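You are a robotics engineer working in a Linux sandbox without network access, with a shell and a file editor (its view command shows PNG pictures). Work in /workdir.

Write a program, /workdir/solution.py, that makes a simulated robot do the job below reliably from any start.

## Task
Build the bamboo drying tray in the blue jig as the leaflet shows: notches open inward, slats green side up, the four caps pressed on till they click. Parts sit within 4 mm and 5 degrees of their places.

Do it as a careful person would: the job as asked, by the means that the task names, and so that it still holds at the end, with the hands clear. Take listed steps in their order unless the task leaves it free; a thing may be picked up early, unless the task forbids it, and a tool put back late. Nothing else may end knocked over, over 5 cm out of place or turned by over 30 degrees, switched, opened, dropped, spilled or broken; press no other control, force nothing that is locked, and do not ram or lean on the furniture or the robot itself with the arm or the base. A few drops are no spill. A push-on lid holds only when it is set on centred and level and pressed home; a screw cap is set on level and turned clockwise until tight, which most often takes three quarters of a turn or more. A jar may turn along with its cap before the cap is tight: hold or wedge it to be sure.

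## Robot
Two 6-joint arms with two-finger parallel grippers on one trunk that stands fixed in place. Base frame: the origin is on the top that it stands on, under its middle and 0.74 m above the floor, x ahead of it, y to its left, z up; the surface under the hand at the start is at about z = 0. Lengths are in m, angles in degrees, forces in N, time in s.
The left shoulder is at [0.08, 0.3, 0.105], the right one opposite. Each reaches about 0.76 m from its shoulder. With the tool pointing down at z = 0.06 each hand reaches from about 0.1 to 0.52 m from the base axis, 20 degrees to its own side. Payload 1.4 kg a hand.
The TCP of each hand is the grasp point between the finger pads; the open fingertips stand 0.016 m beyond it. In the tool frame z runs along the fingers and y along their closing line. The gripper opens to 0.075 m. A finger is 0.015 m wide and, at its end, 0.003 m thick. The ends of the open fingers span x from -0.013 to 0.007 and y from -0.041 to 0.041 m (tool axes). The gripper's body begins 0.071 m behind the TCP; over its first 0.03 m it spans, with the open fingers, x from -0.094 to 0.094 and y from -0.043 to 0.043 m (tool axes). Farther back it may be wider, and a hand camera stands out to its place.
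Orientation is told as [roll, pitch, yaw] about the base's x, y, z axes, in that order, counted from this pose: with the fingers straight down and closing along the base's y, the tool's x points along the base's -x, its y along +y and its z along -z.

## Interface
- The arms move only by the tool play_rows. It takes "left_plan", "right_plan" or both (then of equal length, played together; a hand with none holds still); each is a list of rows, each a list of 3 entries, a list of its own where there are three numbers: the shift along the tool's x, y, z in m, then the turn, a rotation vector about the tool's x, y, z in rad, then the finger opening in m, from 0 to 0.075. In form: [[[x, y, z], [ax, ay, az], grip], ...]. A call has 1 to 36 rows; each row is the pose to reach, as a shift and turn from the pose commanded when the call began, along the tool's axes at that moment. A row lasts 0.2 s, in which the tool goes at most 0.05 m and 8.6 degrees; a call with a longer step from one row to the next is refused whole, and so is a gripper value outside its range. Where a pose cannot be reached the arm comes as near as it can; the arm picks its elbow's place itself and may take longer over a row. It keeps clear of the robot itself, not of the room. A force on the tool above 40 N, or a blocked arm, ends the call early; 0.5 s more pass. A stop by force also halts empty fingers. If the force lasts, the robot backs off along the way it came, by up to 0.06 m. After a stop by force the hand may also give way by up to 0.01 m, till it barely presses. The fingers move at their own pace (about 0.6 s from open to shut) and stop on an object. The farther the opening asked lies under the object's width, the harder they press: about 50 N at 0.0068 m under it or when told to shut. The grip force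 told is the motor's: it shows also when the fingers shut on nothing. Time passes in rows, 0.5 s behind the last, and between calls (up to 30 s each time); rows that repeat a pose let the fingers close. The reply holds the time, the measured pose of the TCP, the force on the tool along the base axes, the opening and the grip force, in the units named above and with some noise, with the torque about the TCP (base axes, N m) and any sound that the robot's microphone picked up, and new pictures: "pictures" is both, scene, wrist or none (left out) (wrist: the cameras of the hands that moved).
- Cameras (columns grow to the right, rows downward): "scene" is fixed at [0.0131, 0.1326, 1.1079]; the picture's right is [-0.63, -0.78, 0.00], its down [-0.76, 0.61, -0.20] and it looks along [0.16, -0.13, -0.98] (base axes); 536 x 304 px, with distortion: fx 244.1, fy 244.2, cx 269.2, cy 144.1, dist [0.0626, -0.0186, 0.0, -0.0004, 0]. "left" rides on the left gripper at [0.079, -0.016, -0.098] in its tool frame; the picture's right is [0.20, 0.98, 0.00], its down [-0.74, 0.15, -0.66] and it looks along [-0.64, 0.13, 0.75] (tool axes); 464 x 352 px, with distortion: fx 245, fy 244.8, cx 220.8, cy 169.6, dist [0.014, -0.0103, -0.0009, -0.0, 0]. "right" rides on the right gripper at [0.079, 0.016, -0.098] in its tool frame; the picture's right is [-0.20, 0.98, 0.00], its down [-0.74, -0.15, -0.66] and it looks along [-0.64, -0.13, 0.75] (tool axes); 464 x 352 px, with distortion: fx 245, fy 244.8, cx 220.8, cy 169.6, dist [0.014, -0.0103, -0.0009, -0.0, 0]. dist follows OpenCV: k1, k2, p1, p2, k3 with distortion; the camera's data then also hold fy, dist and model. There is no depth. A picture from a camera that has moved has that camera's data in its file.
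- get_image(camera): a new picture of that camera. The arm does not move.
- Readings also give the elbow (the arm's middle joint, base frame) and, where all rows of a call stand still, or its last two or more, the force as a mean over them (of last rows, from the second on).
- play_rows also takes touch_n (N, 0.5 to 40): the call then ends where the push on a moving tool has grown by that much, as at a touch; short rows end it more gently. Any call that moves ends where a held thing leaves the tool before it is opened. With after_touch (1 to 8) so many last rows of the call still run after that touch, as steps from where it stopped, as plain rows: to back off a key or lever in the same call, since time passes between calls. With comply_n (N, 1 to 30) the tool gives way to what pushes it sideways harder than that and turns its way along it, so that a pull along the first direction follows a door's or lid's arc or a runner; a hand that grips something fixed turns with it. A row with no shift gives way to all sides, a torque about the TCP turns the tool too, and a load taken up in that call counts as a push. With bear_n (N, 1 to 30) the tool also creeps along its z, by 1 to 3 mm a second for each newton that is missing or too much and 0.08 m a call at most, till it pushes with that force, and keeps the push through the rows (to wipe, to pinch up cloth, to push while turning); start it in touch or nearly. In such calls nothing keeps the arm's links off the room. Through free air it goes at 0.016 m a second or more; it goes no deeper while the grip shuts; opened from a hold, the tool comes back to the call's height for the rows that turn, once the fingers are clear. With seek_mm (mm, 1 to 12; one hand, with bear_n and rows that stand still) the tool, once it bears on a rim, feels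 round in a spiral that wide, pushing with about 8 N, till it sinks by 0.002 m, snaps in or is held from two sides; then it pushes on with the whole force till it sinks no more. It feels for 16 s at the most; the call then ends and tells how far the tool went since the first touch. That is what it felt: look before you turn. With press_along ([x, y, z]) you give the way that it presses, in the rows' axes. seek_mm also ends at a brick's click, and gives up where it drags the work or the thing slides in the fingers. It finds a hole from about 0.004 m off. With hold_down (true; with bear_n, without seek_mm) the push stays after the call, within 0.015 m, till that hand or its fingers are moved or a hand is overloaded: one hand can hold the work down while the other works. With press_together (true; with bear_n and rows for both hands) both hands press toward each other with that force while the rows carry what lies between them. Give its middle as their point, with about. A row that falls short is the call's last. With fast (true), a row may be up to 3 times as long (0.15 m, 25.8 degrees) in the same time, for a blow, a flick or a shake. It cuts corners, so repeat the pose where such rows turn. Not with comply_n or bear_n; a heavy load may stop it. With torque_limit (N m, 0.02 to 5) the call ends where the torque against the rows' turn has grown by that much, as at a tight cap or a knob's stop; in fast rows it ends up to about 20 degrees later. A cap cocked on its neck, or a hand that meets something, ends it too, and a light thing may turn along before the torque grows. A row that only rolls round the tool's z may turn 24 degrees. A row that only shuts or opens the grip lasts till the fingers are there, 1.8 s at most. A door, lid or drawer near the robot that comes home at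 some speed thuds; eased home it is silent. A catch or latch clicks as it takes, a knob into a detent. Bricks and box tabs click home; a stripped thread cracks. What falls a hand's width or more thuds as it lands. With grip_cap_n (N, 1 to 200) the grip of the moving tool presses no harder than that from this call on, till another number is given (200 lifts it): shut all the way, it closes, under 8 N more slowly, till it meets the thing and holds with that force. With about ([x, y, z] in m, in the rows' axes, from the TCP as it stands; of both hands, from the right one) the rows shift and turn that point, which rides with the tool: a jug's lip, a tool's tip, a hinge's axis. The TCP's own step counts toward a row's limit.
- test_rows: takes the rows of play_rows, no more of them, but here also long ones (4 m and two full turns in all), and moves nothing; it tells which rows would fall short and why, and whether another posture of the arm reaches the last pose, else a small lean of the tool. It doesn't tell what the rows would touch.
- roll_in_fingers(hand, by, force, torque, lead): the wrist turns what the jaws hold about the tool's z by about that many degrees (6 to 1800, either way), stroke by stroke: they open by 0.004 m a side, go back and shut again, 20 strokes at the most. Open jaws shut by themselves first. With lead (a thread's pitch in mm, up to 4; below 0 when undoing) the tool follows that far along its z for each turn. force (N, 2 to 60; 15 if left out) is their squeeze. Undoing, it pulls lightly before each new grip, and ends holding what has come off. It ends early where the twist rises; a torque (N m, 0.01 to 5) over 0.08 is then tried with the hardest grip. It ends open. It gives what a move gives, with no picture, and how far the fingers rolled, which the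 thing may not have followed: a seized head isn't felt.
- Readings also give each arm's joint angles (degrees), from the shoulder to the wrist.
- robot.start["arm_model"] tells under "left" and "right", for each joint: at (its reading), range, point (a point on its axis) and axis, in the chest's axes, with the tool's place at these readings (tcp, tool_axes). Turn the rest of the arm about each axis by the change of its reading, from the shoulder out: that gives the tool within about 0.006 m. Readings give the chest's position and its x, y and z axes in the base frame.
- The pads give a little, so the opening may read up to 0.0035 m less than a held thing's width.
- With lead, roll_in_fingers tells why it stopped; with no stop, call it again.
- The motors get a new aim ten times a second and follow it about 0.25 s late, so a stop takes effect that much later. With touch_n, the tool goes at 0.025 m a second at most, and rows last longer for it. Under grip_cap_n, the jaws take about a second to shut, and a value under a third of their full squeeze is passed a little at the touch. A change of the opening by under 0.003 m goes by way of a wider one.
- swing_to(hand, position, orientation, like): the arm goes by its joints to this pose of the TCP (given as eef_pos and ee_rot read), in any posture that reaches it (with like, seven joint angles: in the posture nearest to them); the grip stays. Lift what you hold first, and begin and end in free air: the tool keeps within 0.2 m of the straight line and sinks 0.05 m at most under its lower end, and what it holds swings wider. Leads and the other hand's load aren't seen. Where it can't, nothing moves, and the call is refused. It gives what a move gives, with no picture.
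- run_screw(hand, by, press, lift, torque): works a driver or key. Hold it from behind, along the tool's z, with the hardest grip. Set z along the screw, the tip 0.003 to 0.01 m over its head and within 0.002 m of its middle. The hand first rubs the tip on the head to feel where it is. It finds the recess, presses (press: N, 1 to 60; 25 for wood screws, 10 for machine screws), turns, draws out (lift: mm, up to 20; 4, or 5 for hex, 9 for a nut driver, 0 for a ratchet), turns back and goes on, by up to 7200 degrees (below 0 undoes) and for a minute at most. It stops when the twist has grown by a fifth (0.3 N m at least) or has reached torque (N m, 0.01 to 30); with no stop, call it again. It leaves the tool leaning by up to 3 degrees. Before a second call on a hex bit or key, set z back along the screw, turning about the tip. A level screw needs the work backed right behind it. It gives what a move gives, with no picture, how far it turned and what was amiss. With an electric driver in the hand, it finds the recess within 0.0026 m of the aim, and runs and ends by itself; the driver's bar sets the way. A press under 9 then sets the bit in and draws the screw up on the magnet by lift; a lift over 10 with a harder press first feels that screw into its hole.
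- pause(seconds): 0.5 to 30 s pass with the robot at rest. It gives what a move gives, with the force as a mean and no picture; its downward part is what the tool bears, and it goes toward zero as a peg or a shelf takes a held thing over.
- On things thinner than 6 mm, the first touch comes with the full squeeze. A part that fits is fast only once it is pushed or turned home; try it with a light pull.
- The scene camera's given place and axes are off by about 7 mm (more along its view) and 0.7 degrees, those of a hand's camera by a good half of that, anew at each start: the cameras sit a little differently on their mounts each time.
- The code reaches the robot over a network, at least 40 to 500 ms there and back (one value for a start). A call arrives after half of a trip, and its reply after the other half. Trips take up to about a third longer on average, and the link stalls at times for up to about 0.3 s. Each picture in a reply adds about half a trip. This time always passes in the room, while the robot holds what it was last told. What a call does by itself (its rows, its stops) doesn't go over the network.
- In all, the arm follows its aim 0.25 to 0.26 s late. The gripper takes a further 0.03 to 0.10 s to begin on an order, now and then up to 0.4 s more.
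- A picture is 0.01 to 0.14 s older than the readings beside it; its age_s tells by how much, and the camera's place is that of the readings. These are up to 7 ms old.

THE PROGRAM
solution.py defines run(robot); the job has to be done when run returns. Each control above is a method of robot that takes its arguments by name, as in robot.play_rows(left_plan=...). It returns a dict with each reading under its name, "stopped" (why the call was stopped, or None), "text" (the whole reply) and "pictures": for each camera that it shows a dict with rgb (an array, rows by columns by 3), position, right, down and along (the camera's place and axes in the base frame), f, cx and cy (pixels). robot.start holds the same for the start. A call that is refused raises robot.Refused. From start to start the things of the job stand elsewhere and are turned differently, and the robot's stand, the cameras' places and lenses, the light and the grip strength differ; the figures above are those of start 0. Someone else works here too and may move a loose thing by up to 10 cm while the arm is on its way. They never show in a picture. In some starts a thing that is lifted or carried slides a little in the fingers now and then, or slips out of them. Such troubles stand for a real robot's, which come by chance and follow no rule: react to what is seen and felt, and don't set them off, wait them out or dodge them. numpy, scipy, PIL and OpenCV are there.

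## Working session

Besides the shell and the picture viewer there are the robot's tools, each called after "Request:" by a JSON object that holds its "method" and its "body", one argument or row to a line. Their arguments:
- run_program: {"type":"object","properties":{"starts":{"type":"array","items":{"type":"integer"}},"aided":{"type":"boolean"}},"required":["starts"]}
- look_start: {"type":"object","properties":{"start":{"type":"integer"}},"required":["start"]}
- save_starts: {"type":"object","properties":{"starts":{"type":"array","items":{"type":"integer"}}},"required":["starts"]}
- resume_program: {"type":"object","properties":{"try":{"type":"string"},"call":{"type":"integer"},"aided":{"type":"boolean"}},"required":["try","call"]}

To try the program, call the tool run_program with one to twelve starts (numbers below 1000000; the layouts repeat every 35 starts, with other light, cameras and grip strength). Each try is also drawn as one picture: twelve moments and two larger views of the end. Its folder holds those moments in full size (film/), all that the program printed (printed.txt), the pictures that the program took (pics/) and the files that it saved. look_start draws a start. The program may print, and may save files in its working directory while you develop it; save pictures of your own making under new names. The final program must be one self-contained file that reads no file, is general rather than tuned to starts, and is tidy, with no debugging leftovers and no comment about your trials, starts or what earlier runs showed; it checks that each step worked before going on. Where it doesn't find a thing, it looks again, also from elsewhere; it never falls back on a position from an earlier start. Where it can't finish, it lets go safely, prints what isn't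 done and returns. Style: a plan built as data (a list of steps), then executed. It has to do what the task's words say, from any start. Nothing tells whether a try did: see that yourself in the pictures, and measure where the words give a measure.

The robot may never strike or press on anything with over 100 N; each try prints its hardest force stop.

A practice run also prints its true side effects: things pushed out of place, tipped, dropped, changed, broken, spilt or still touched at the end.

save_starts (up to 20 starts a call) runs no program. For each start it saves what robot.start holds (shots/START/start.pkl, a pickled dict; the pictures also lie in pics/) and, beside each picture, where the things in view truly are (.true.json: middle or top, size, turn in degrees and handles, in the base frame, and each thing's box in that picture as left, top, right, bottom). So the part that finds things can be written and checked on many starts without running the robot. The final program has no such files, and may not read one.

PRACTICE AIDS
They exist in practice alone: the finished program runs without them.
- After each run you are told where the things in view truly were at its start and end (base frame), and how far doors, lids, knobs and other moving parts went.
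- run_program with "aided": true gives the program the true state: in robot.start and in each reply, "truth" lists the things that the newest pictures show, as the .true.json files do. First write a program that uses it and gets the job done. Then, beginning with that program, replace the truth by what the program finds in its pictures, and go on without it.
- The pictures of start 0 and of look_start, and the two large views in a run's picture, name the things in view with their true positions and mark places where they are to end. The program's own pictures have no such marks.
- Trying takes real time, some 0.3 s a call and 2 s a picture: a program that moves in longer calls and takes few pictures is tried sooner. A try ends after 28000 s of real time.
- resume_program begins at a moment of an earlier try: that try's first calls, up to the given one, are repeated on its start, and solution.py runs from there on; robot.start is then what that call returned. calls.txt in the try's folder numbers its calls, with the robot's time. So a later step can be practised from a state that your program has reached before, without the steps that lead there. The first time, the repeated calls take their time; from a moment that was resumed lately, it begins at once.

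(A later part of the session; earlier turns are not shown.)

```bash
cd /workdir; cat src/d_belief.py src/e_chart.py
```

```text
# ---------------------------------------------------------------- what is known: arms and parts in one filter

def tool_reading(reply, side):
    axes = Rotation.from_euler("xyz", reply[side + "_ee_rot"], degrees=True).as_matrix() @ TOOL_DOWN
    return pose(reply[side + "_eef_pos"], axes)


def on_table(shift, yaw):
    """The doubt about a part that lies flat on something known."""
    return spread(shift, shift, 0.05 * MM, 0.02 * DEG, 0.02 * DEG, yaw)


class Filter:
    def __init__(self):
        self.mean, self.cov = np.zeros(0), np.zeros((0, 0))

    def add(self, cov, mean=0.0):
        at = np.arange(len(cov)) + len(self.mean)
        self.mean, self.cov = np.r_[self.mean, np.zeros(len(cov)) + mean], block_diag(self.cov, cov)
        return at

    def loosen(self, at, cov):
        self.cov[np.ix_(at, at)] += cov

    def reset(self, at, cov):
        self.mean[at] = self.cov[at] = self.cov[:, at] = 0
        self.loosen(at, cov)


class ArmModel:
    """Where an arm's tool and camera truly are, given its readings."""
    PLAY = 0.11 * DEG

    def __init__(self, state, start, side, base):
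        self.state, self.side, self.anchor = state, side, base
        self.reading = tool_reading(start, side)
        self.q, self.opening = joints_for(side, self.reading)[0], start[side + "_gripper_width"]
        self.mount = inverse(self.reading) @ Picture(start["pictures"][side]).pose
        # The joints' zero errors are largely made up for in the usual posture.
        T, points, axes = forward(side, np.array([0, 25, 77, 78, 0, 0]) * DEG)
        tied = np.eye(12)
        tied[:3, 6:] = -base[:3, :3] @ np.cross(axes, T[:3, 3] - points).T
        doubt = spread(np.array([15, 15, 4]) * MM, np.array([0.5, 0.7, 1.5, 0.6, 0.8, 0.8, 2.7, 2.7, 2.2]) * DEG)
        self.base, self.zeros = np.split(state.add(tied @ doubt @ tied.T), 2)
        self.sag = state.add(spread(np.array([0, 1, 1, 2, 2, 0]) * DEG), np.array([0, 1, 1, 3.5, 1.5, 0]) * DEG)
        self.play = state.add(spread([self.PLAY] * 6))
        self.seat = state.add(spread([4 * MM] * 3, [0.45 * DEG] * 3))

    def read(self, reply):
        self.reading, self.opening = tool_reading(reply, self.side), reply[self.side + "_gripper_width"]
        q = joints_for(self.side, self.reading)[0]
        travel, self.q, state = np.abs(q - self.q), q, self.state
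        kept = np.exp(-travel / (1.5 * DEG))
        state.mean[self.play] *= kept
        state.cov[self.play] *= kept[:, None]
        state.cov[:, self.play] *= kept
        state.loosen(self.play, np.diag(self.PLAY ** 2 * (1 - kept ** 2)))
        state.loosen(self.zeros, np.diag((0.03 * DEG) ** 2 * travel))

    def levers(self, q):
        T, points, axes = forward(self.side, q)
        return -np.cross(axes, apply(T, [[0.035, 0, -0.11]]) - points)[:, 2]

    def joint_errors(self, q, x):
        return x[self.zeros] + x[self.play] + x[self.sag] * self.levers(q)

    def base_pose(self):
        return nudged(self.anchor, self.state.mean[self.base])

    def tool(self, x=None):
        """The tool's pose, and its twist for a change of each entry of the state."""
        x = self.state.mean if x is None else x
        base = nudged(self.anchor, x[self.base])
        T, points, axes = forward(self.side, self.q + self.joint_errors(self.q, x))
        axes = axes @ base[:3, :3].T
        screws, change = np.c_[np.cross(apply(base, points), axes), axes].T, np.zeros((6, len(x)))
        change[:, self.base], change[:, self.sag] = twists(base[:3, 3]), screws * self.levers(self.q)
        change[:, self.zeros] = change[:, self.play] = screws
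        return base @ T, change

    def camera(self, x):
        tool, change = self.tool(x)
        T = tool @ nudged(self.mount, x[self.seat])
        change[:, self.seat] = twists(T[:3, 3], tool[:3, :3])
        return T, change

    def joints(self, T):
        """The joint readings that put the tool at these poses, and the least room left to any limit."""
        T = inverse(self.base_pose()) @ T
        q, bent = joints_for(self.side, T)
        q = q - (self.joint_errors(q, self.state.mean) if q.ndim == 1 else self.state.mean[self.zeros])
        room = np.minimum(q - LIMITS[:, 0], LIMITS[:, 1] - q).min(-1)
        palm = apply(T, [[-0.02, 0, -0.1]])[..., 0, :]
        from_other = np.hypot(np.maximum(palm[..., 0] - 0.27, 0), palm[..., 1] + SHOULDER[self.side][1])
        room = np.minimum(room, np.minimum(trunk_distance(self.side, q) - 0.11, from_other - 0.18) * 4)
        return q, np.minimum(room, np.minimum(bent, q[..., 2] - BEND) - 10 * DEG)

    def tool_at(self, q):
        return self.base_pose() @ forward(self.side, q + self.joint_errors(q, self.state.mean))[0]

    def bodies(self, tool):
        jaws = [tool @ pose((0, s * self.opening / 2, 0)) for s in (1, -1)]
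        return [*zip(FINGERS[self.side], jaws), (PALM, tool)]


class Part:
    """A part's pose: in the jig's frame, or in the tool's frame while a hand holds it."""

    def __init__(self, state, kind):
        self.state, self.kind, self.at = state, kind, state.add(np.zeros((6, 6)))
        self.anchor = self.holder = self.slot = None
        self.failed = []

    def put(self, T, doubt, holder=None):
        self.anchor, self.holder = T, holder
        self.state.reset(self.at, doubt)

    def forget(self):
        self.slot = None
        self.put(None, np.zeros((6, 6)))

    def loosen(self, doubt):
        self.state.loosen(self.at, doubt)

    def doubt(self):
        return np.sqrt(np.diag(self.state.cov)[self.at])

    def own_pose(self, x=None):
        return nudged(self.anchor, (self.state.mean if x is None else x)[self.at])

    def placed(self, x, tool=None):
        frame, change = (tool or self.holder.tool(x)) if self.holder else (np.eye(4), np.zeros((6, len(x))))
        T, change = frame @ self.own_pose(x), change.copy()
        change[:, self.at] = twists(T[:3, 3], frame[:3, :3])
        return T, change

    @property
    def pose(self):
        return self.placed(self.state.mean)[0]


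@dataclass(eq=False)
class Fit:
    mean: np.ndarray
    cov: np.ndarray
    scores: dict
    overall: float

    def score(self, part):
        """The share of this part's edges that the picture shows."""
        score, count = self.scores.get(part, (0, 0))
        return score * count / (count + 2) if part else self.overall


class Belief:
    def __init__(self, start, base):
        self.state = Filter()
        self.arms = {side: ArmModel(self.state, start, side, base) for side in SHOULDER}
        self.stock = [Part(self.state, kind) for kind, count in COUNT.items() for _ in range(count)]
        self.stock[0].anchor = np.eye(4)

    @property
    def parts(self):
        """The parts whose places are known."""
        return [part for part in self.stock if part.anchor is not None]

    def missing(self, kind):
        return [part for part in self.stock if part.anchor is None and part.kind == kind]

    def view(self, arm, picture, x):
        """Puts the camera where the state says; gives the bodies, and how each moves against the camera."""
        picture.pose, camera_change = arm.camera(x)
        tool = arm.tool(x)
        placed = [part.placed(x, tool if part.holder is arm else None) for part in self.parts]
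        bodies = [(SHAPES[part.kind], T) for part, (T, _) in zip(self.parts, placed)] + arm.bodies(tool[0])
        return bodies, np.array([change for _, change in placed] + [tool[1]] * 3) - camera_change

    def fit(self, arm, picture, fingers=False):
        """Fits the state to a hand's picture, from coarse to fine.  Nothing is changed yet."""
        mean, cov, count = self.state.mean, self.state.cov, len(self.parts)
        wanted = (count, count + 1) if fingers else range(count)
        x, shrink = mean.copy(), 1.0
        bodies, changes = self.view(arm, picture, x)
        picture.balance(bodies)
        for _ in range(5):
            edges = Edges(picture, bodies, wanted)
            if len(edges.body) < 15:
                return Fit(mean, cov, {}, 0.0)
            moved, gain = edges.measure(bodies)
            relative = changes @ cov @ changes.transpose(0, 2, 1)
            doubt = np.sqrt(np.abs(np.einsum("ni,nij,nj->n", gain, relative[edges.body], gain)))
            widest = shrink * np.percentile(doubt, 97)
            edges.search(int(np.clip(2.5 * widest + 2, 3, 60)))
            members = edges.body == np.arange(len(bodies))[:, None]
            for _ in range(5):
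                blur = np.hypot(shrink * doubt, 0.7)
                gap, weight = edges.match(moved, blur)
                scores = members @ weight / np.maximum(members.sum(1), 1)
                trust = np.clip((scores - 0.15) / 0.25, 0, 1) * 0.3 / np.sqrt(1 + members.sum(1) / 200)
                weighted = gain * (weight * trust[edges.body] / blur ** 2)[:, None]
                info = (members @ (weighted[:, :, None] * gain[:, None]).reshape(-1, 36)).reshape(-1, 6, 6)
                stacked = changes.reshape(-1, len(x))
                info = stacked.T @ (info @ changes).reshape(-1, len(x))
                pull = stacked.T @ (members @ (weighted * gap[:, None])).ravel()
                after = np.linalg.solve(np.eye(len(x)) + cov @ info, cov)
                x = mean + after @ (pull + info @ (x - mean))
                bodies, changes = self.view(arm, picture, x)
                moved, gain = edges.measure(bodies)
                shrink *= 0.72
            if widest < 2.5:
                break
        weight = edges.match(moved, np.full(len(moved), 0.7))[1]
        picture.bodies, picture.edges = bodies, edges
        scores = {part: (weight[seen].mean(), seen.sum()) for part, seen in zip(self.parts, members) if seen.any()}
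        return Fit(x, (after + after.T) / 2, scores, weight.mean())

    def accept(self, fit):
        self.state.mean, self.state.cov = fit.mean.copy(), fit.cov.copy()
        for part in self.parts:
            part.anchor = part.own_pose()
            self.state.mean[part.at] = 0


# ---------------------------------------------------------------- the table seen from above

CELL = 2 * MM
CORNER, CELLS = np.array([-0.46, -0.64]), (480, 720)
GRID = np.dstack([*(np.indices(CELLS) * CELL + CORNER[:, None, None]), np.full(CELLS, 0.011)])


def cells_of(points):
    index = np.rint((points[..., :2] - CORNER) / CELL).astype(int)
    return index[..., 0].clip(0, CELLS[0] - 1), index[..., 1].clip(0, CELLS[1] - 1)


def cover(image, points, value):
    """Fills the outline of these points, as seen from above."""
    corners = np.rint((points[:, :2] - CORNER)[:, ::-1] / CELL * 16).astype(np.int32)
    cv2.fillConvexPoly(image, cv2.convexHull(corners), value, shift=4)


def grown(image, by):
    return cv2.dilate(image, cv2.getStructuringElement(cv2.MORPH_ELLIPSE, (2 * round(by / CELL) + 1,) * 2))


def box_corners(kind, extra=0.0):
    length, width, height = SIZE[kind]
    return np.array(list(product((-length / 2 - extra, length / 2 + extra),
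                                 (-width / 2 - extra, width / 2 + extra), (0, height))))


def sharpness(picture, clear, cameras, points):
    """Pixels per millimetre with which a camera at these poses sees table points; zero where it does not."""
    local = (points - cameras[..., None, :3, 3]) @ cameras[..., :3, :3]
    pixels = picture.pixels(local)
    u, v = np.moveaxis(np.clip(pixels, 0, picture.size - 1).astype(int), -1, 0)
    seen = (local[..., 2] > 0.02) & (pixels > 2).all(-1) & (pixels < picture.size - 3).all(-1) & clear[v, u]
    return seen * picture.focal[0] * MM * cameras[..., None, 2, 3] / (local ** 2).sum(-1), pixels


def past_fingers(picture, bodies):
    """The pixels of a hand's picture that show the room rather than the hand."""
    pixels = np.mgrid[0:picture.size[1]:4, 0:picture.size[0]:4][::-1].reshape(2, -1).T + 1.5
    hand = (picture.cast(bodies, picture.rays(pixels))[3] >= 0) | (pixels[:, 1] > picture.centre[1] + 95)
    hand = cv2.dilate(hand.reshape(-(-picture.size[1] // 4), -1).astype(np.uint8), np.ones((3, 3)))
    return cv2.resize(hand, picture.size, interpolation=cv2.INTER_NEAREST) == 0


def past_robot(picture, arms, own=None):
    """The pixels that the trunk and the arms do not hide; of the camera's own arm, the upper arm counts."""
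    hidden = np.zeros(picture.size[::-1], np.uint8)
    for arm in arms:
        tool, points, _ = forward(arm.side, arm.q)
        chain = np.vstack([points[0] * [1, 1, 0], points[1:5], apply(tool, [[-0.03, 0, -0.06], [0.07, 0, -0.1]])])
        for chain, radius in ((chain[:3], 0.05), (chain[2:] if arm is not own else TRUNK, 0.07), (TRUNK, 0.055)):
            spots = picture.local(apply(arm.base_pose(), np.linspace(chain[:-1], chain[1:], 20).reshape(-1, 3)))
            spots = spots[spots[:, 2] > 0.4 * np.linalg.norm(spots, axis=1)]
            for pixel, depth in zip(picture.pixels(spots), spots[:, 2]):
                cv2.circle(hidden, pixel.astype(int), int(radius * picture.focal[0] / depth), 1, -1)
    return hidden == 0


class Chart:
    """The table's colours cell by cell, each from the picture that shows it best."""

    def __init__(self):
        self.colour, self.sharp = np.zeros((*CELLS, 3), np.float32), np.zeros(CELLS, np.float32)

    def add(self, picture, clear):
        sharp, pixels = sharpness(picture, clear, picture.pose, GRID.reshape(-1, 3))
        sharp = sharp.reshape(CELLS)
        colour = colours(picture.sample(pixels.reshape(*CELLS, 2))) - PAINT[TABLE] - picture.tint
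        near = (sharp > 0.15) & (np.abs(GRID[..., :2]) < [0.3, 0.45]).all(-1)
        for width in (0.25, 0.12):
            table = near & (np.abs(colour[..., 1:]).max(-1) < width)
            if table.sum() > 500:
                colour -= np.median(colour[table], 0)
        table = ((sharp > 0) & (np.abs(colour[..., 1:]).max(-1) < 0.09)).astype(np.float32)
        light, share = (cv2.blur(a, (41, 41)) for a in (table * colour[..., 0], table))
        colour[..., 0] -= light / (share + 0.02)
        better = sharp > np.maximum(self.sharp, 0.1)
        self.colour[better], self.sharp[better] = colour[better], sharp[better]

    def likeness(self, paint):
        """From 0 to 1: how much more a cell looks like this paint than like the table or any other."""
        scale = np.array([0.3, 0.045, 0.08])
        paints = (TABLE, BLUE, BROWN, WOOD, GREEN)
        off = {p: (((self.colour - (PAINT[p] - PAINT[TABLE])) / scale) ** 2).sum(-1) for p in paints}
        like = {p: (1 + off[p] / 3) ** -3 for p in paints}
        return (like[paint] / (sum(like.values()) + 0.002) * (self.sharp > 0)).astype(np.float32)

    def bare(self):
        return (self.sharp > 0) & (np.abs(self.colour[..., 1:]) < [0.11, 0.16]).all(-1)

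    def foreign(self):
        """A guess at the height of the pale things that are no part of the job: steep from their rims inward."""
        light, red, yellow = np.moveaxis(self.colour, -1, 0)
        pale = (self.sharp > 0) & (light > 0.35) & (yellow < -0.12) & (red > -0.28)
        pale &= (np.abs(GRID[..., :2]) > [0.2, 0.3]).any(-1) & (GRID[..., 0] > -0.2)
        pale = (cv2.blur(pale.astype(np.float32), (9, 9)) > 0.4).astype(np.uint8)
        for outline in cv2.findContours(grown(pale, 0.02), cv2.RETR_EXTERNAL, cv2.CHAIN_APPROX_SIMPLE)[0]:
            cv2.drawContours(pale, [outline], 0, 1, -1)
        depth = cv2.distanceTransform(pale, cv2.DIST_L2, 3) * CELL - 0.02
        return np.where(depth > 0, np.minimum(0.03 + 3 * depth, 0.3), 0).astype(np.float32)

    def find(self, kind, known=()):
        """Places that look like a part of this kind, the likeliest first."""
        like, unseen = self.likeness(TOP_PAINT[kind]), (self.sharp == 0).astype(np.float32)
        for part in known:
            cover(like, apply(part.pose, box_corners(part.kind, 3 * MM)), 0.0)
        length, width = (round(size / CELL) for size in SIZE[kind][:2])
        best, yaws = np.zeros(CELLS, np.float32), np.zeros(CELLS)
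        step = {"cap": 180, "rail": 2, "strip": 2}.get(kind, 3)
        side = int(np.hypot(*CELLS))
        for yaw in range(0, 180, step):
            M = cv2.getRotationMatrix2D((CELLS[1] / 2, CELLS[0] / 2), -yaw, 1)
            M[:, 2] += (side - CELLS[1]) / 2, (side - CELLS[0]) / 2
            score = fill_score(*(cv2.warpAffine(a, M, (side, side)) for a in (like, like + 0.45 * unseen)), length, width)
            score = cv2.warpAffine(score, M, CELLS[::-1], flags=cv2.INTER_LINEAR | cv2.WARP_INVERSE_MAP)
            yaws[score > best] = yaw * DEG
            best = np.maximum(best, score)
        found = []
        while len(found) < 14 and best.max() > 0.25:
            cell = np.unravel_index(best.argmax(), CELLS)
            found.append((float(best[cell]), flat(*GRID[cell][:2], yaws[cell])))
            cover(best, apply(found[-1][1], box_corners(kind) * [1.6, 2, 1]), 0.0)
        return found


def fill_score(like, hopeful, length, width):
    """How well a bar along the rows is filled in all its thirds, and not its surroundings."""
    def around(image, rows, columns, axis, distance):
        mean = cv2.blur(image, (max(columns, 1) | 1, max(rows, 1) | 1))
        return np.roll(mean, distance, axis), mean, np.roll(mean, -distance, axis)

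    thirds = around(hopeful, length // 3 - 1, width - 2, 0, length // 3)
    left, _, right = around(like, length, 3, 1, width // 2 + 4)
    front, _, back = around(like, 5, width - 2, 0, length // 2 + 5)
    inside = np.minimum(np.minimum.reduce(thirds) * 0.5 + sum(thirds) / 6, 2 * cv2.blur(like, (width | 1, length | 1)))
    return inside - 0.4 * (left + right) - 0.35 * (front + back)
```

```bash
cd /workdir; cat src/f_room.py src/g_hand.py
```

```text
# ---------------------------------------------------------------- room for the hands

def finger_points():
    """Points on a finger's lower end, y from its jaw outward."""
    points = []
    for z in np.array([14.9, 12, 9, 5, 0, -6, -12]) * MM:
        x0, x1, inner, outer = (np.interp(-z, -FINGER[:, 0], FINGER[:, k]) for k in range(1, 5))
        points += [(x, y, z) for x in np.linspace(x0, x1, int((x1 - x0) / (4 * MM)) + 2) for y in (inner, outer)]
    return np.array(points)


def body_points():
    """Points on the rest of the hand: the camera, the fingers' roots, the palm and the wrist."""
    camera = product((0.068, 0.09), (-0.03, -0.015, 0, 0.015, 0.03), (-0.09, -0.11))
    roots = [(x, s * (0.015 + np.interp(-z, -FINGER[:, 0], FINGER[:, 4])), z) for z in (-0.025, -0.04, -0.055)
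             for x in np.linspace(np.interp(-z, -FINGER[:, 0], FINGER[:, 1]), 0.006, 6) for s in (-1, 0, 1)]
    palm = product(np.linspace(-0.094, 0.006, 8), np.linspace(-0.043, 0.043, 7), [-0.066])
    wrist = product((-0.08, -0.044, -0.01), (-0.035, 0, 0.035), (-0.13, -0.2))
    return np.array([*camera, *roots, *palm, (0.01, 0, -0.11), (0.025, 0, -0.11), (0.045, 0, -0.11), *wrist])


FINGER_POINTS, BODY_POINTS = finger_points(), body_points()
BODY_CORNERS = BODY_POINTS[ConvexHull(BODY_POINTS).vertices]
FEET = [(lathe(0, [(0.045, 0), (0.045, 0.16)], HAND), foot * [1, 1, 0]) for foot in SHOULDER.values()]
FEET += [(lathe(0, [(0.06, 0), (0.06, 0.7)], HAND), TRUNK[0])]


def jaw_points(opening):
    return np.vstack([(FINGER_POINTS + [0, opening / 2, 0]) * [1, s, 1] for s in (1, -1)])


def underside(kind, more_length=0.0, more_width=0.0):
    length, width = SIZE[kind][0] + 2 * more_length, SIZE[kind][1] + 2 * more_width
    return np.array(list(product(*(np.linspace(-a / 2, a / 2, int(a / 0.012) + 2) for a in (length, width)), [0])))


class Room:
    """All that stands on the table, but for one part: as solids, and as heights seen from above."""

    def __init__(self, belief, foreign, without=None):
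        base = belief.arms["right"].base_pose()
        placed = [(solid, part.pose) for part in belief.parts if part is not without and not part.holder
                  for solid in SHAPES[part.kind].solids] + [(solid, base @ pose(foot)) for solid, foot in FEET]
        self.solids = [(apply(T, solid.corners), solid.planes @ inverse(T)) for solid, T in placed]
        self.height, self.foreign = np.zeros(CELLS, np.float32), foreign
        for corners, _ in sorted(self.solids, key=lambda solid: solid[0][:, 2].max()):
            cover(self.height, corners, float(corners[:, 2].max()))
        self.wide = grown(self.height, 8 * MM)

    def gap(self, poses, points):
        """The least height of these points over what lies under them or close beside."""
        world = apply(poses, points)
        return (world[..., 2] - self.wide[cells_of(world)]).min(-1)

    def clearance(self, poses, points, enough=0.01):
        """The least distance of these points from any solid; below zero inside one."""
        world = apply(poses, points)
        least, low, high = np.full(len(world), enough), world.min(1) - enough, world.max(1) + enough
        for corners, planes in self.solids:
            near = ((corners.max(0) > low) & (corners.min(0) < high)).all(1)
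            if near.any():
                least[near] = np.minimum(least[near], (world[near] @ planes[:, :3].T + planes[:, 3]).max(-1).min(-1))
        return least


def risk(foreign, poses, points=BODY_CORNERS):
    """How deep these points may reach into foreign things, with a margin."""
    world = apply(poses, points)
    height = foreign[cells_of(world)]
    return ((height > 0) * np.maximum(height + 0.02 - world[..., 2], 0)).max(-1)


# ---------------------------------------------------------------- choosing grasps

OPEN = 0.075
NEVER, RELAY_COST = 1000.0, 3.0
PAD = np.array([0.0005, 0, 0.009])
TIP_HEIGHT = {"batten": 3 * MM, "rail": 2.5 * MM, "slat": 2 * MM, "strip": 2 * MM, "cap": 4 * MM}


def tilted(tilt):
    """Tool axes with the camera looking along +x and the fingers leaning that way."""
    return pose(axes=turn((0, -tilt, 0)) @ TOOL_DOWN)


def likes(kind):
    """The turns after which a part looks the same."""
    count = {"cap": 18, "rail": 1}.get(kind, 2)
    return np.array([flat(0, 0, 2 * np.pi * k / count) for k in range(count)])


class Grasps:
    """The ways to hold a kind of part, as poses of the tool in the part's frame."""

    def __init__(self, kind):
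        half, rows = SIZE[kind][0] / 2, []
        behind = [half] if kind == "cap" else np.r_[np.arange(0.02, half + 0.001, 0.0175), half + 0.02, 2 * half - 0.03]
        for tilt, back, way in product(np.array([-15, 0, 10, 20, 28, 36, 42, 47, 51]) * DEG, behind,
                                       likes("cap" if kind == "cap" else "slat")):
            axes = tilted(tilt)
            tool = pose((back - half - apply(axes, [PAD])[0, 0], 0, TIP_HEIGHT[kind] - apply(axes, FINGER_POINTS)[:, 2].min())) @ axes
            # The camera should see the part's near end while the part is fitted.
            end = inverse(tool) @ [-half, 0, SIZE[kind][2], 1]
            hidden = np.arctan2(0.079 - end[0], end[2] + 0.098) < 9 * DEG
            carry = 0.3 * (abs(back - half) / 0.06) ** 2 + ((tilt / DEG - 18) / 45) ** 2
            fitting = 1.5 * hidden + (max(tilt / DEG - 25, 0) / 10) ** 2 + (max(10 - tilt / DEG, 0) / 20) ** 2
            rows.append((way @ tool, apply(way, [[back - half, 0, 0]])[0], carry, fitting + 3 * (back < 0.03 < half)))
        self.tools, self.points, self.carry, self.fitting = (np.array(column) for column in zip(*rows))


GRASPS = {kind: Grasps(kind) for kind in TIP_HEIGHT}


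@dataclass
class Move:
    """One part taken up and set down; it swings about the grasp as the jaws shut."""
    cost: float
    part: Part
    side: str
    tool: np.ndarray
    swing: float
    opening: float
    target: np.ndarray
    final: bool


class Planner:
    """Finds the cheapest way to bring a part to its place, by way of resting places if need be."""

    def __init__(self, belief, foreign, bare, part):
        self.arms, self.part, self.bare, self.grasps = list(belief.arms.values()), part, bare, GRASPS[part.kind]
        self.room, self.full_room = Room(belief, foreign, part), Room(belief, foreign)
        self.start, self.swings, self.openings = self.start_costs()

    def reach_costs(self, tools):
        """For each arm and each pose of the tool: how awkward it is to get there."""
        costs = np.full((len(self.arms), *tools.shape[:-2]), NEVER)
        for cost, arm in zip(costs, self.arms):
            room = arm.joints(tools)[1] / DEG
            able = room > 2
            chosen = tools[able]
            above = arm.joints(raised(chosen, 0.04))[1] / DEG
            gap = self.room.gap(chosen, BODY_CORNERS)
            cost[able] = (np.maximum(1 - room[able] / 12, 0) ** 2 * 2 + np.clip(1 - above / 4, 0, 3) * 0.3
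                          + np.maximum(1 - gap / 0.015, 0) ** 2 * 3 + NEVER * (gap < MM) + 100 * risk(self.room.foreign, chosen))
        return costs

    def crowding(self, room, tools):
        """How tight it is round the fingers, with the opening that suits best."""
        openings = np.minimum(SIZE[self.part.kind][1] + np.array([2, 4, 6, 9, 13, 20, 30, 42, 60]) * MM, OPEN)
        gaps = np.array([room.clearance(tools, jaw_points(opening), 6 * MM) for opening in openings])
        gap, body = gaps.max(0), room.gap(tools, BODY_POINTS)
        cost = 6 * (1 - gap / (6 * MM)) ** 4 + 3 * np.maximum(1 - body / 0.012, 0) ** 2
        return cost + NEVER * ((gap < -MM) | (body < 0)), openings[gaps.argmax(0)]

    def start_costs(self):
        grasps, T, kind = self.grasps, self.part.pose, self.part.kind
        best = np.full((len(self.arms), len(grasps.tools)), NEVER)
        swings, openings = np.zeros(best.shape), np.zeros(best.shape)
        for swing in np.array([0] if kind == "cap" else [0, -15, 15, -30, 30, -45, 45]) * DEG:
            swung, halfway = (np.array([T @ swing_about(point, angle) for point in grasps.points]) for angle in (swing, swing / 2))
            tools = swung @ grasps.tools
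            cost = self.reach_costs(tools) + grasps.carry + (2.5 + abs(swing) / (20 * DEG)) * (swing != 0)
            for failed in self.part.failed:
                cost += 4 * np.exp(-(np.linalg.norm((tools - failed)[:, :3] * [2, 2, 2, 50], axis=(1, 2))) ** 2)
            able = (cost < best).any(0)
            if not able.any():
                continue
            crowding, opening = np.zeros((2, len(tools)))
            crowding[able], opening[able] = self.crowding(self.full_room, tools[able])
            if swing:
                outline = underside(kind) + 5 * MM * UP
                for poses in (swung[able], halfway[able]):
                    crowding[able] += 4 * ((self.room.clearance(poses, outline) < MM) | (risk(self.room.foreign, poses, outline) > 0))
            better = (cost + crowding < best) & able
            best, swings, openings = (np.where(better, new, old) for new, old in
                                      ((cost + crowding, best), (swing, swings), (opening, openings)))
        return best, swings, openings

    def goal_costs(self, goals):
        tools = goals[:, None] @ self.grasps.tools
        costs = self.reach_costs(tools) + self.grasps.fitting
        able = (costs < NEVER).any(0)
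        fingers = self.room.clearance(tools[able], jaw_points(SIZE[self.part.kind][1] + 6 * MM))
        costs[:, able] += NEVER * (fingers < MM) + 3 * np.maximum(1 - self.room.gap(tools[able], BODY_POINTS) / 0.012, 0) ** 2
        return costs.min(1), costs.argmin(1)

    def resting_places(self):
        """Poses on the bare table or on the jig where the part can lie with room round it."""
        kind, chance = self.part.kind, np.random.default_rng(len(self.part.failed))
        spots = np.array([flat(*row) for row in chance.uniform([-0.2, -0.4, -np.pi], [0.27, 0.38, np.pi], (12000, 3))])
        cells = cells_of(apply(spots, underside(kind, 0.015, 0.022)))
        level = self.room.height[cells].max(1)
        middle = np.abs(apply(spots, box_corners(kind) * [0.5, 1, 0])[..., :2]) < [0.09, 0.11]
        on_jig = (np.abs(level - JIG_TOP) < 0.1 * MM) & middle.all((1, 2))
        usable = on_jig | (level == 0) & (self.bare[cells].mean(1) > 0.97)
        spots[:, 2, 3] = level
        return spots[usable & (self.room.foreign[cells].max(1) == 0)][:900]

    def move_to(self, goals):
        """The first move on the way to any of these poses."""
        onward, which = self.goal_costs(goals)
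        targets, final = goals[which], np.ones(onward.shape, bool)
        if (self.start + onward).min() > RELAY_COST + 1.5 and self.start.min() < NEVER:
            spots = self.resting_places()
            rest = self.reach_costs(spots[:, None] @ self.grasps.tools)
            for _ in range(2 * bool(len(spots))):
                from_spot = (rest + (onward + self.grasps.carry)[:, None]).min((0, 2)) + RELAY_COST
                by_spot = rest + from_spot[:, None]
                better = by_spot.min(1) < onward
                onward, final = np.minimum(onward, by_spot.min(1)), final & ~better
                targets[better] = spots[by_spot.argmin(1)[better]]
        total = self.start + onward
        arm, k = at = np.unravel_index(total.argmin(), total.shape)
        tool = swing_about(self.grasps.points[k], self.swings[at]) @ self.grasps.tools[k]
        return Move(total[at], self.part, self.arms[arm].side, tool, self.swings[at], self.openings[at], targets[at], final[at])


def swing_about(point, angle):
    return pose(point) @ flat(0, 0, angle) @ pose(-point)


# ---------------------------------------------------------------- moving an arm

TRAVEL_HEIGHT = 0.088
PARKED = np.array([0, -25, 105, 75, 0, 0]) * DEG
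# Shaking the joints by about their friction's dead band lets them come to rest on their aim.
SHAKE = np.array([0.5, 0.8, -0.5, 0.8, 0.8, 0.8]) * DEG


class Trouble(Exception):
    """A step went wrong in a way that another attempt may mend."""


class Hand:
    def __init__(self, robot, belief, side, foreign):
        self.robot, self.belief, self.side, self.arm, self.foreign = robot, belief, side, belief.arms[side], foreign
        self.aim, self.grip, self.reply, self.parked, self.heard = self.arm.q, OPEN, robot.start, False, ""

    @property
    def tool(self):
        return self.arm.tool()[0]

    @property
    def load(self):
        return next((part for part in self.belief.parts if part.holder is self.arm), None)

    @property
    def foot(self):
        return apply(self.arm.base_pose(), [SHOULDER[self.side]])[0] * [1, 1, 0]

    def play(self, path, picture=False, **options):
        """Sends joint aims, one a row, with rows put in between where a step is long."""
        aims = [self.aim]
        for q in path:
            step = step_to(forward(self.side, aims[-1])[0], forward(self.side, q)[0])
            angle = max(np.linalg.norm(step[3:]), np.abs(q - aims[-1]).max())
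            aims += list(np.linspace(aims[-1], q, int(max(np.linalg.norm(step[:3]) / 0.035, angle / (7 * DEG))) + 2)[1:])
        self.parked = False
        for first in range(1, len(aims), 36):
            origin, chunk = inverse(forward(self.side, self.aim)[0]), aims[first:first + 36]
            steps = [step_to(np.eye(4), origin @ forward(self.side, q)[0]) for q in chunk]
            rows = [[step[:3].tolist(), step[3:].tolist(), float(self.grip)] for step in steps]
            extra = {"pictures": "wrist"} if picture and first + 36 >= len(aims) else {}
            self.reply = self.robot.play_rows(**{self.side + "_plan": rows}, **extra, **options)
            self.arm.read(self.reply)
            self.heard += self.reply["text"]
            self.aim = self.arm.q if self.reply["stopped"] else chunk[-1]
            if self.reply["stopped"]:
                return False
        return True

    def go(self, path, picture=False, **options):
        if not self.play(path, picture, **options):
            raise Trouble(f"the {self.side} arm {self.reply['stopped']}")

    def set_grip(self, opening, picture=False):
        self.grip = float(np.clip(opening, 0, OPEN))
        self.go([self.aim] * 4, picture)

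    def outline(self):
        """Points on the fingers, the hand and its load."""
        points = [jaw_points(self.grip)[::5], BODY_CORNERS]
        if self.load:
            points.append(apply(self.load.own_pose(), underside(self.load.kind)))
        return np.vstack(points)

    def within_reach(self, T, wary=False):
        """Joint angles for this pose, drawn in toward the shoulder as far as the arm or foreign things ask."""
        inward = (self.foot - T[:3, 3]) * [1, 1, 0]
        tries = np.tile(T, (30, 1, 1))
        tries[:, :3, 3] += np.arange(30)[:, None] * 0.005 * inward / np.linalg.norm(inward)
        room = np.minimum(self.arm.joints(tries)[1], DEG) - (wary and risk(self.foreign, tries, self.outline()))
        q = self.arm.joints(tries[np.argmax(room >= room.max() - 0.1 * DEG)])[0]
        return np.clip(q, LIMITS[:, 0] + DEG / 2, LIMITS[:, 1] - DEG / 2)

    def line(self, A, B, pace=0.012):
        step = step_to(A, B)
        count = int(max(np.linalg.norm(step[:3]), 0.15 * np.linalg.norm(step[3:])) / pace) + 1
        return [self.within_reach(nudged(A, step * (i + 1) / count)) for i in range(count)]

    def aloft(self, T):
        """The pose raised till the fingers and their load pass over all parts."""
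        return raised(T, max(0, TRAVEL_HEIGHT - apply(T, self.outline())[:, 2].min()))

    def arc(self, A, B):
        """A path round the arm's foot along which a level load stays level."""
        foot = self.foot

        def polar(T):
            x, y, z = T[:3, 3] - foot
            ahead = T[:3, 1] @ [-1j, 1, 0]
            heading = np.arctan2(y, x) + np.angle(ahead / (x + 1j * y))
            return np.array([np.arctan2(y, x), np.hypot(x, y), z, heading]), turn(-heading * UP) @ T[:3, :3]

        (a, axes_a), (b, axes_b) = polar(A), polar(B)
        tilt = step_to(pose(axes=axes_a), pose(axes=axes_b))[3:]
        count = int(np.abs(np.r_[(b - a) * [12, 35, 35, 9], tilt * 9]).max()) + 1
        path = []
        for share in np.arange(1, count + 1) / count:
            swing, radius, z, heading = a + share * (b - a)
            position = foot + [radius * np.cos(swing), radius * np.sin(swing), z]
            T = pose(position, turn(heading * UP) @ turn(share * tilt) @ axes_a)
            path.append(self.within_reach(self.aloft(T), wary=True))
        return path

    def travel(self, T, picture=False):
        """Up, across and down to this pose; it ends at rest."""
        here = self.arm.tool_at(self.aim)
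        up = self.line(here, self.aloft(here))
        across = self.arc(self.arm.tool_at(up[-1]), self.arm.tool_at(self.within_reach(self.aloft(T))))
        over = self.line(self.arm.tool_at(across[-1]), self.aloft(T))
        down = self.line(self.arm.tool_at(over[-1]), T)
        self.go(up + up[-1:] + across + over + down + down[-1:] * 2, picture)

    def glide(self, T, picture=False, pace=0.008):
        path = self.line(self.arm.tool_at(self.aim), T, pace)
        self.go(path + path[-1:] * 2, picture)

    def settle(self, T, picture=False, pace=0.006, shake=1.0):
        """Goes to a pose nearby with shaking joints, so that it keeps to the line and comes to rest on the pose."""
        path = self.line(self.arm.tool_at(self.aim), T, pace)
        widths = np.r_[np.full(len(path), 0.55), np.linspace(shake, 0, int(14 * shake) + 1)]
        path += path[-1:] * (len(widths) - len(path))
        self.go([q + SHAKE * width * (-1) ** (len(path) - i) for i, (q, width) in enumerate(zip(path, widths))], picture)
        log("   settle", np.round((self.arm.q - self.aim) / DEG, 2), np.round(step_to(T, self.tool)[:3] / MM, 1))

    def park(self):
        if not self.parked:
            self.travel(self.arm.tool_at(PARKED))
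            self.parked = True
```

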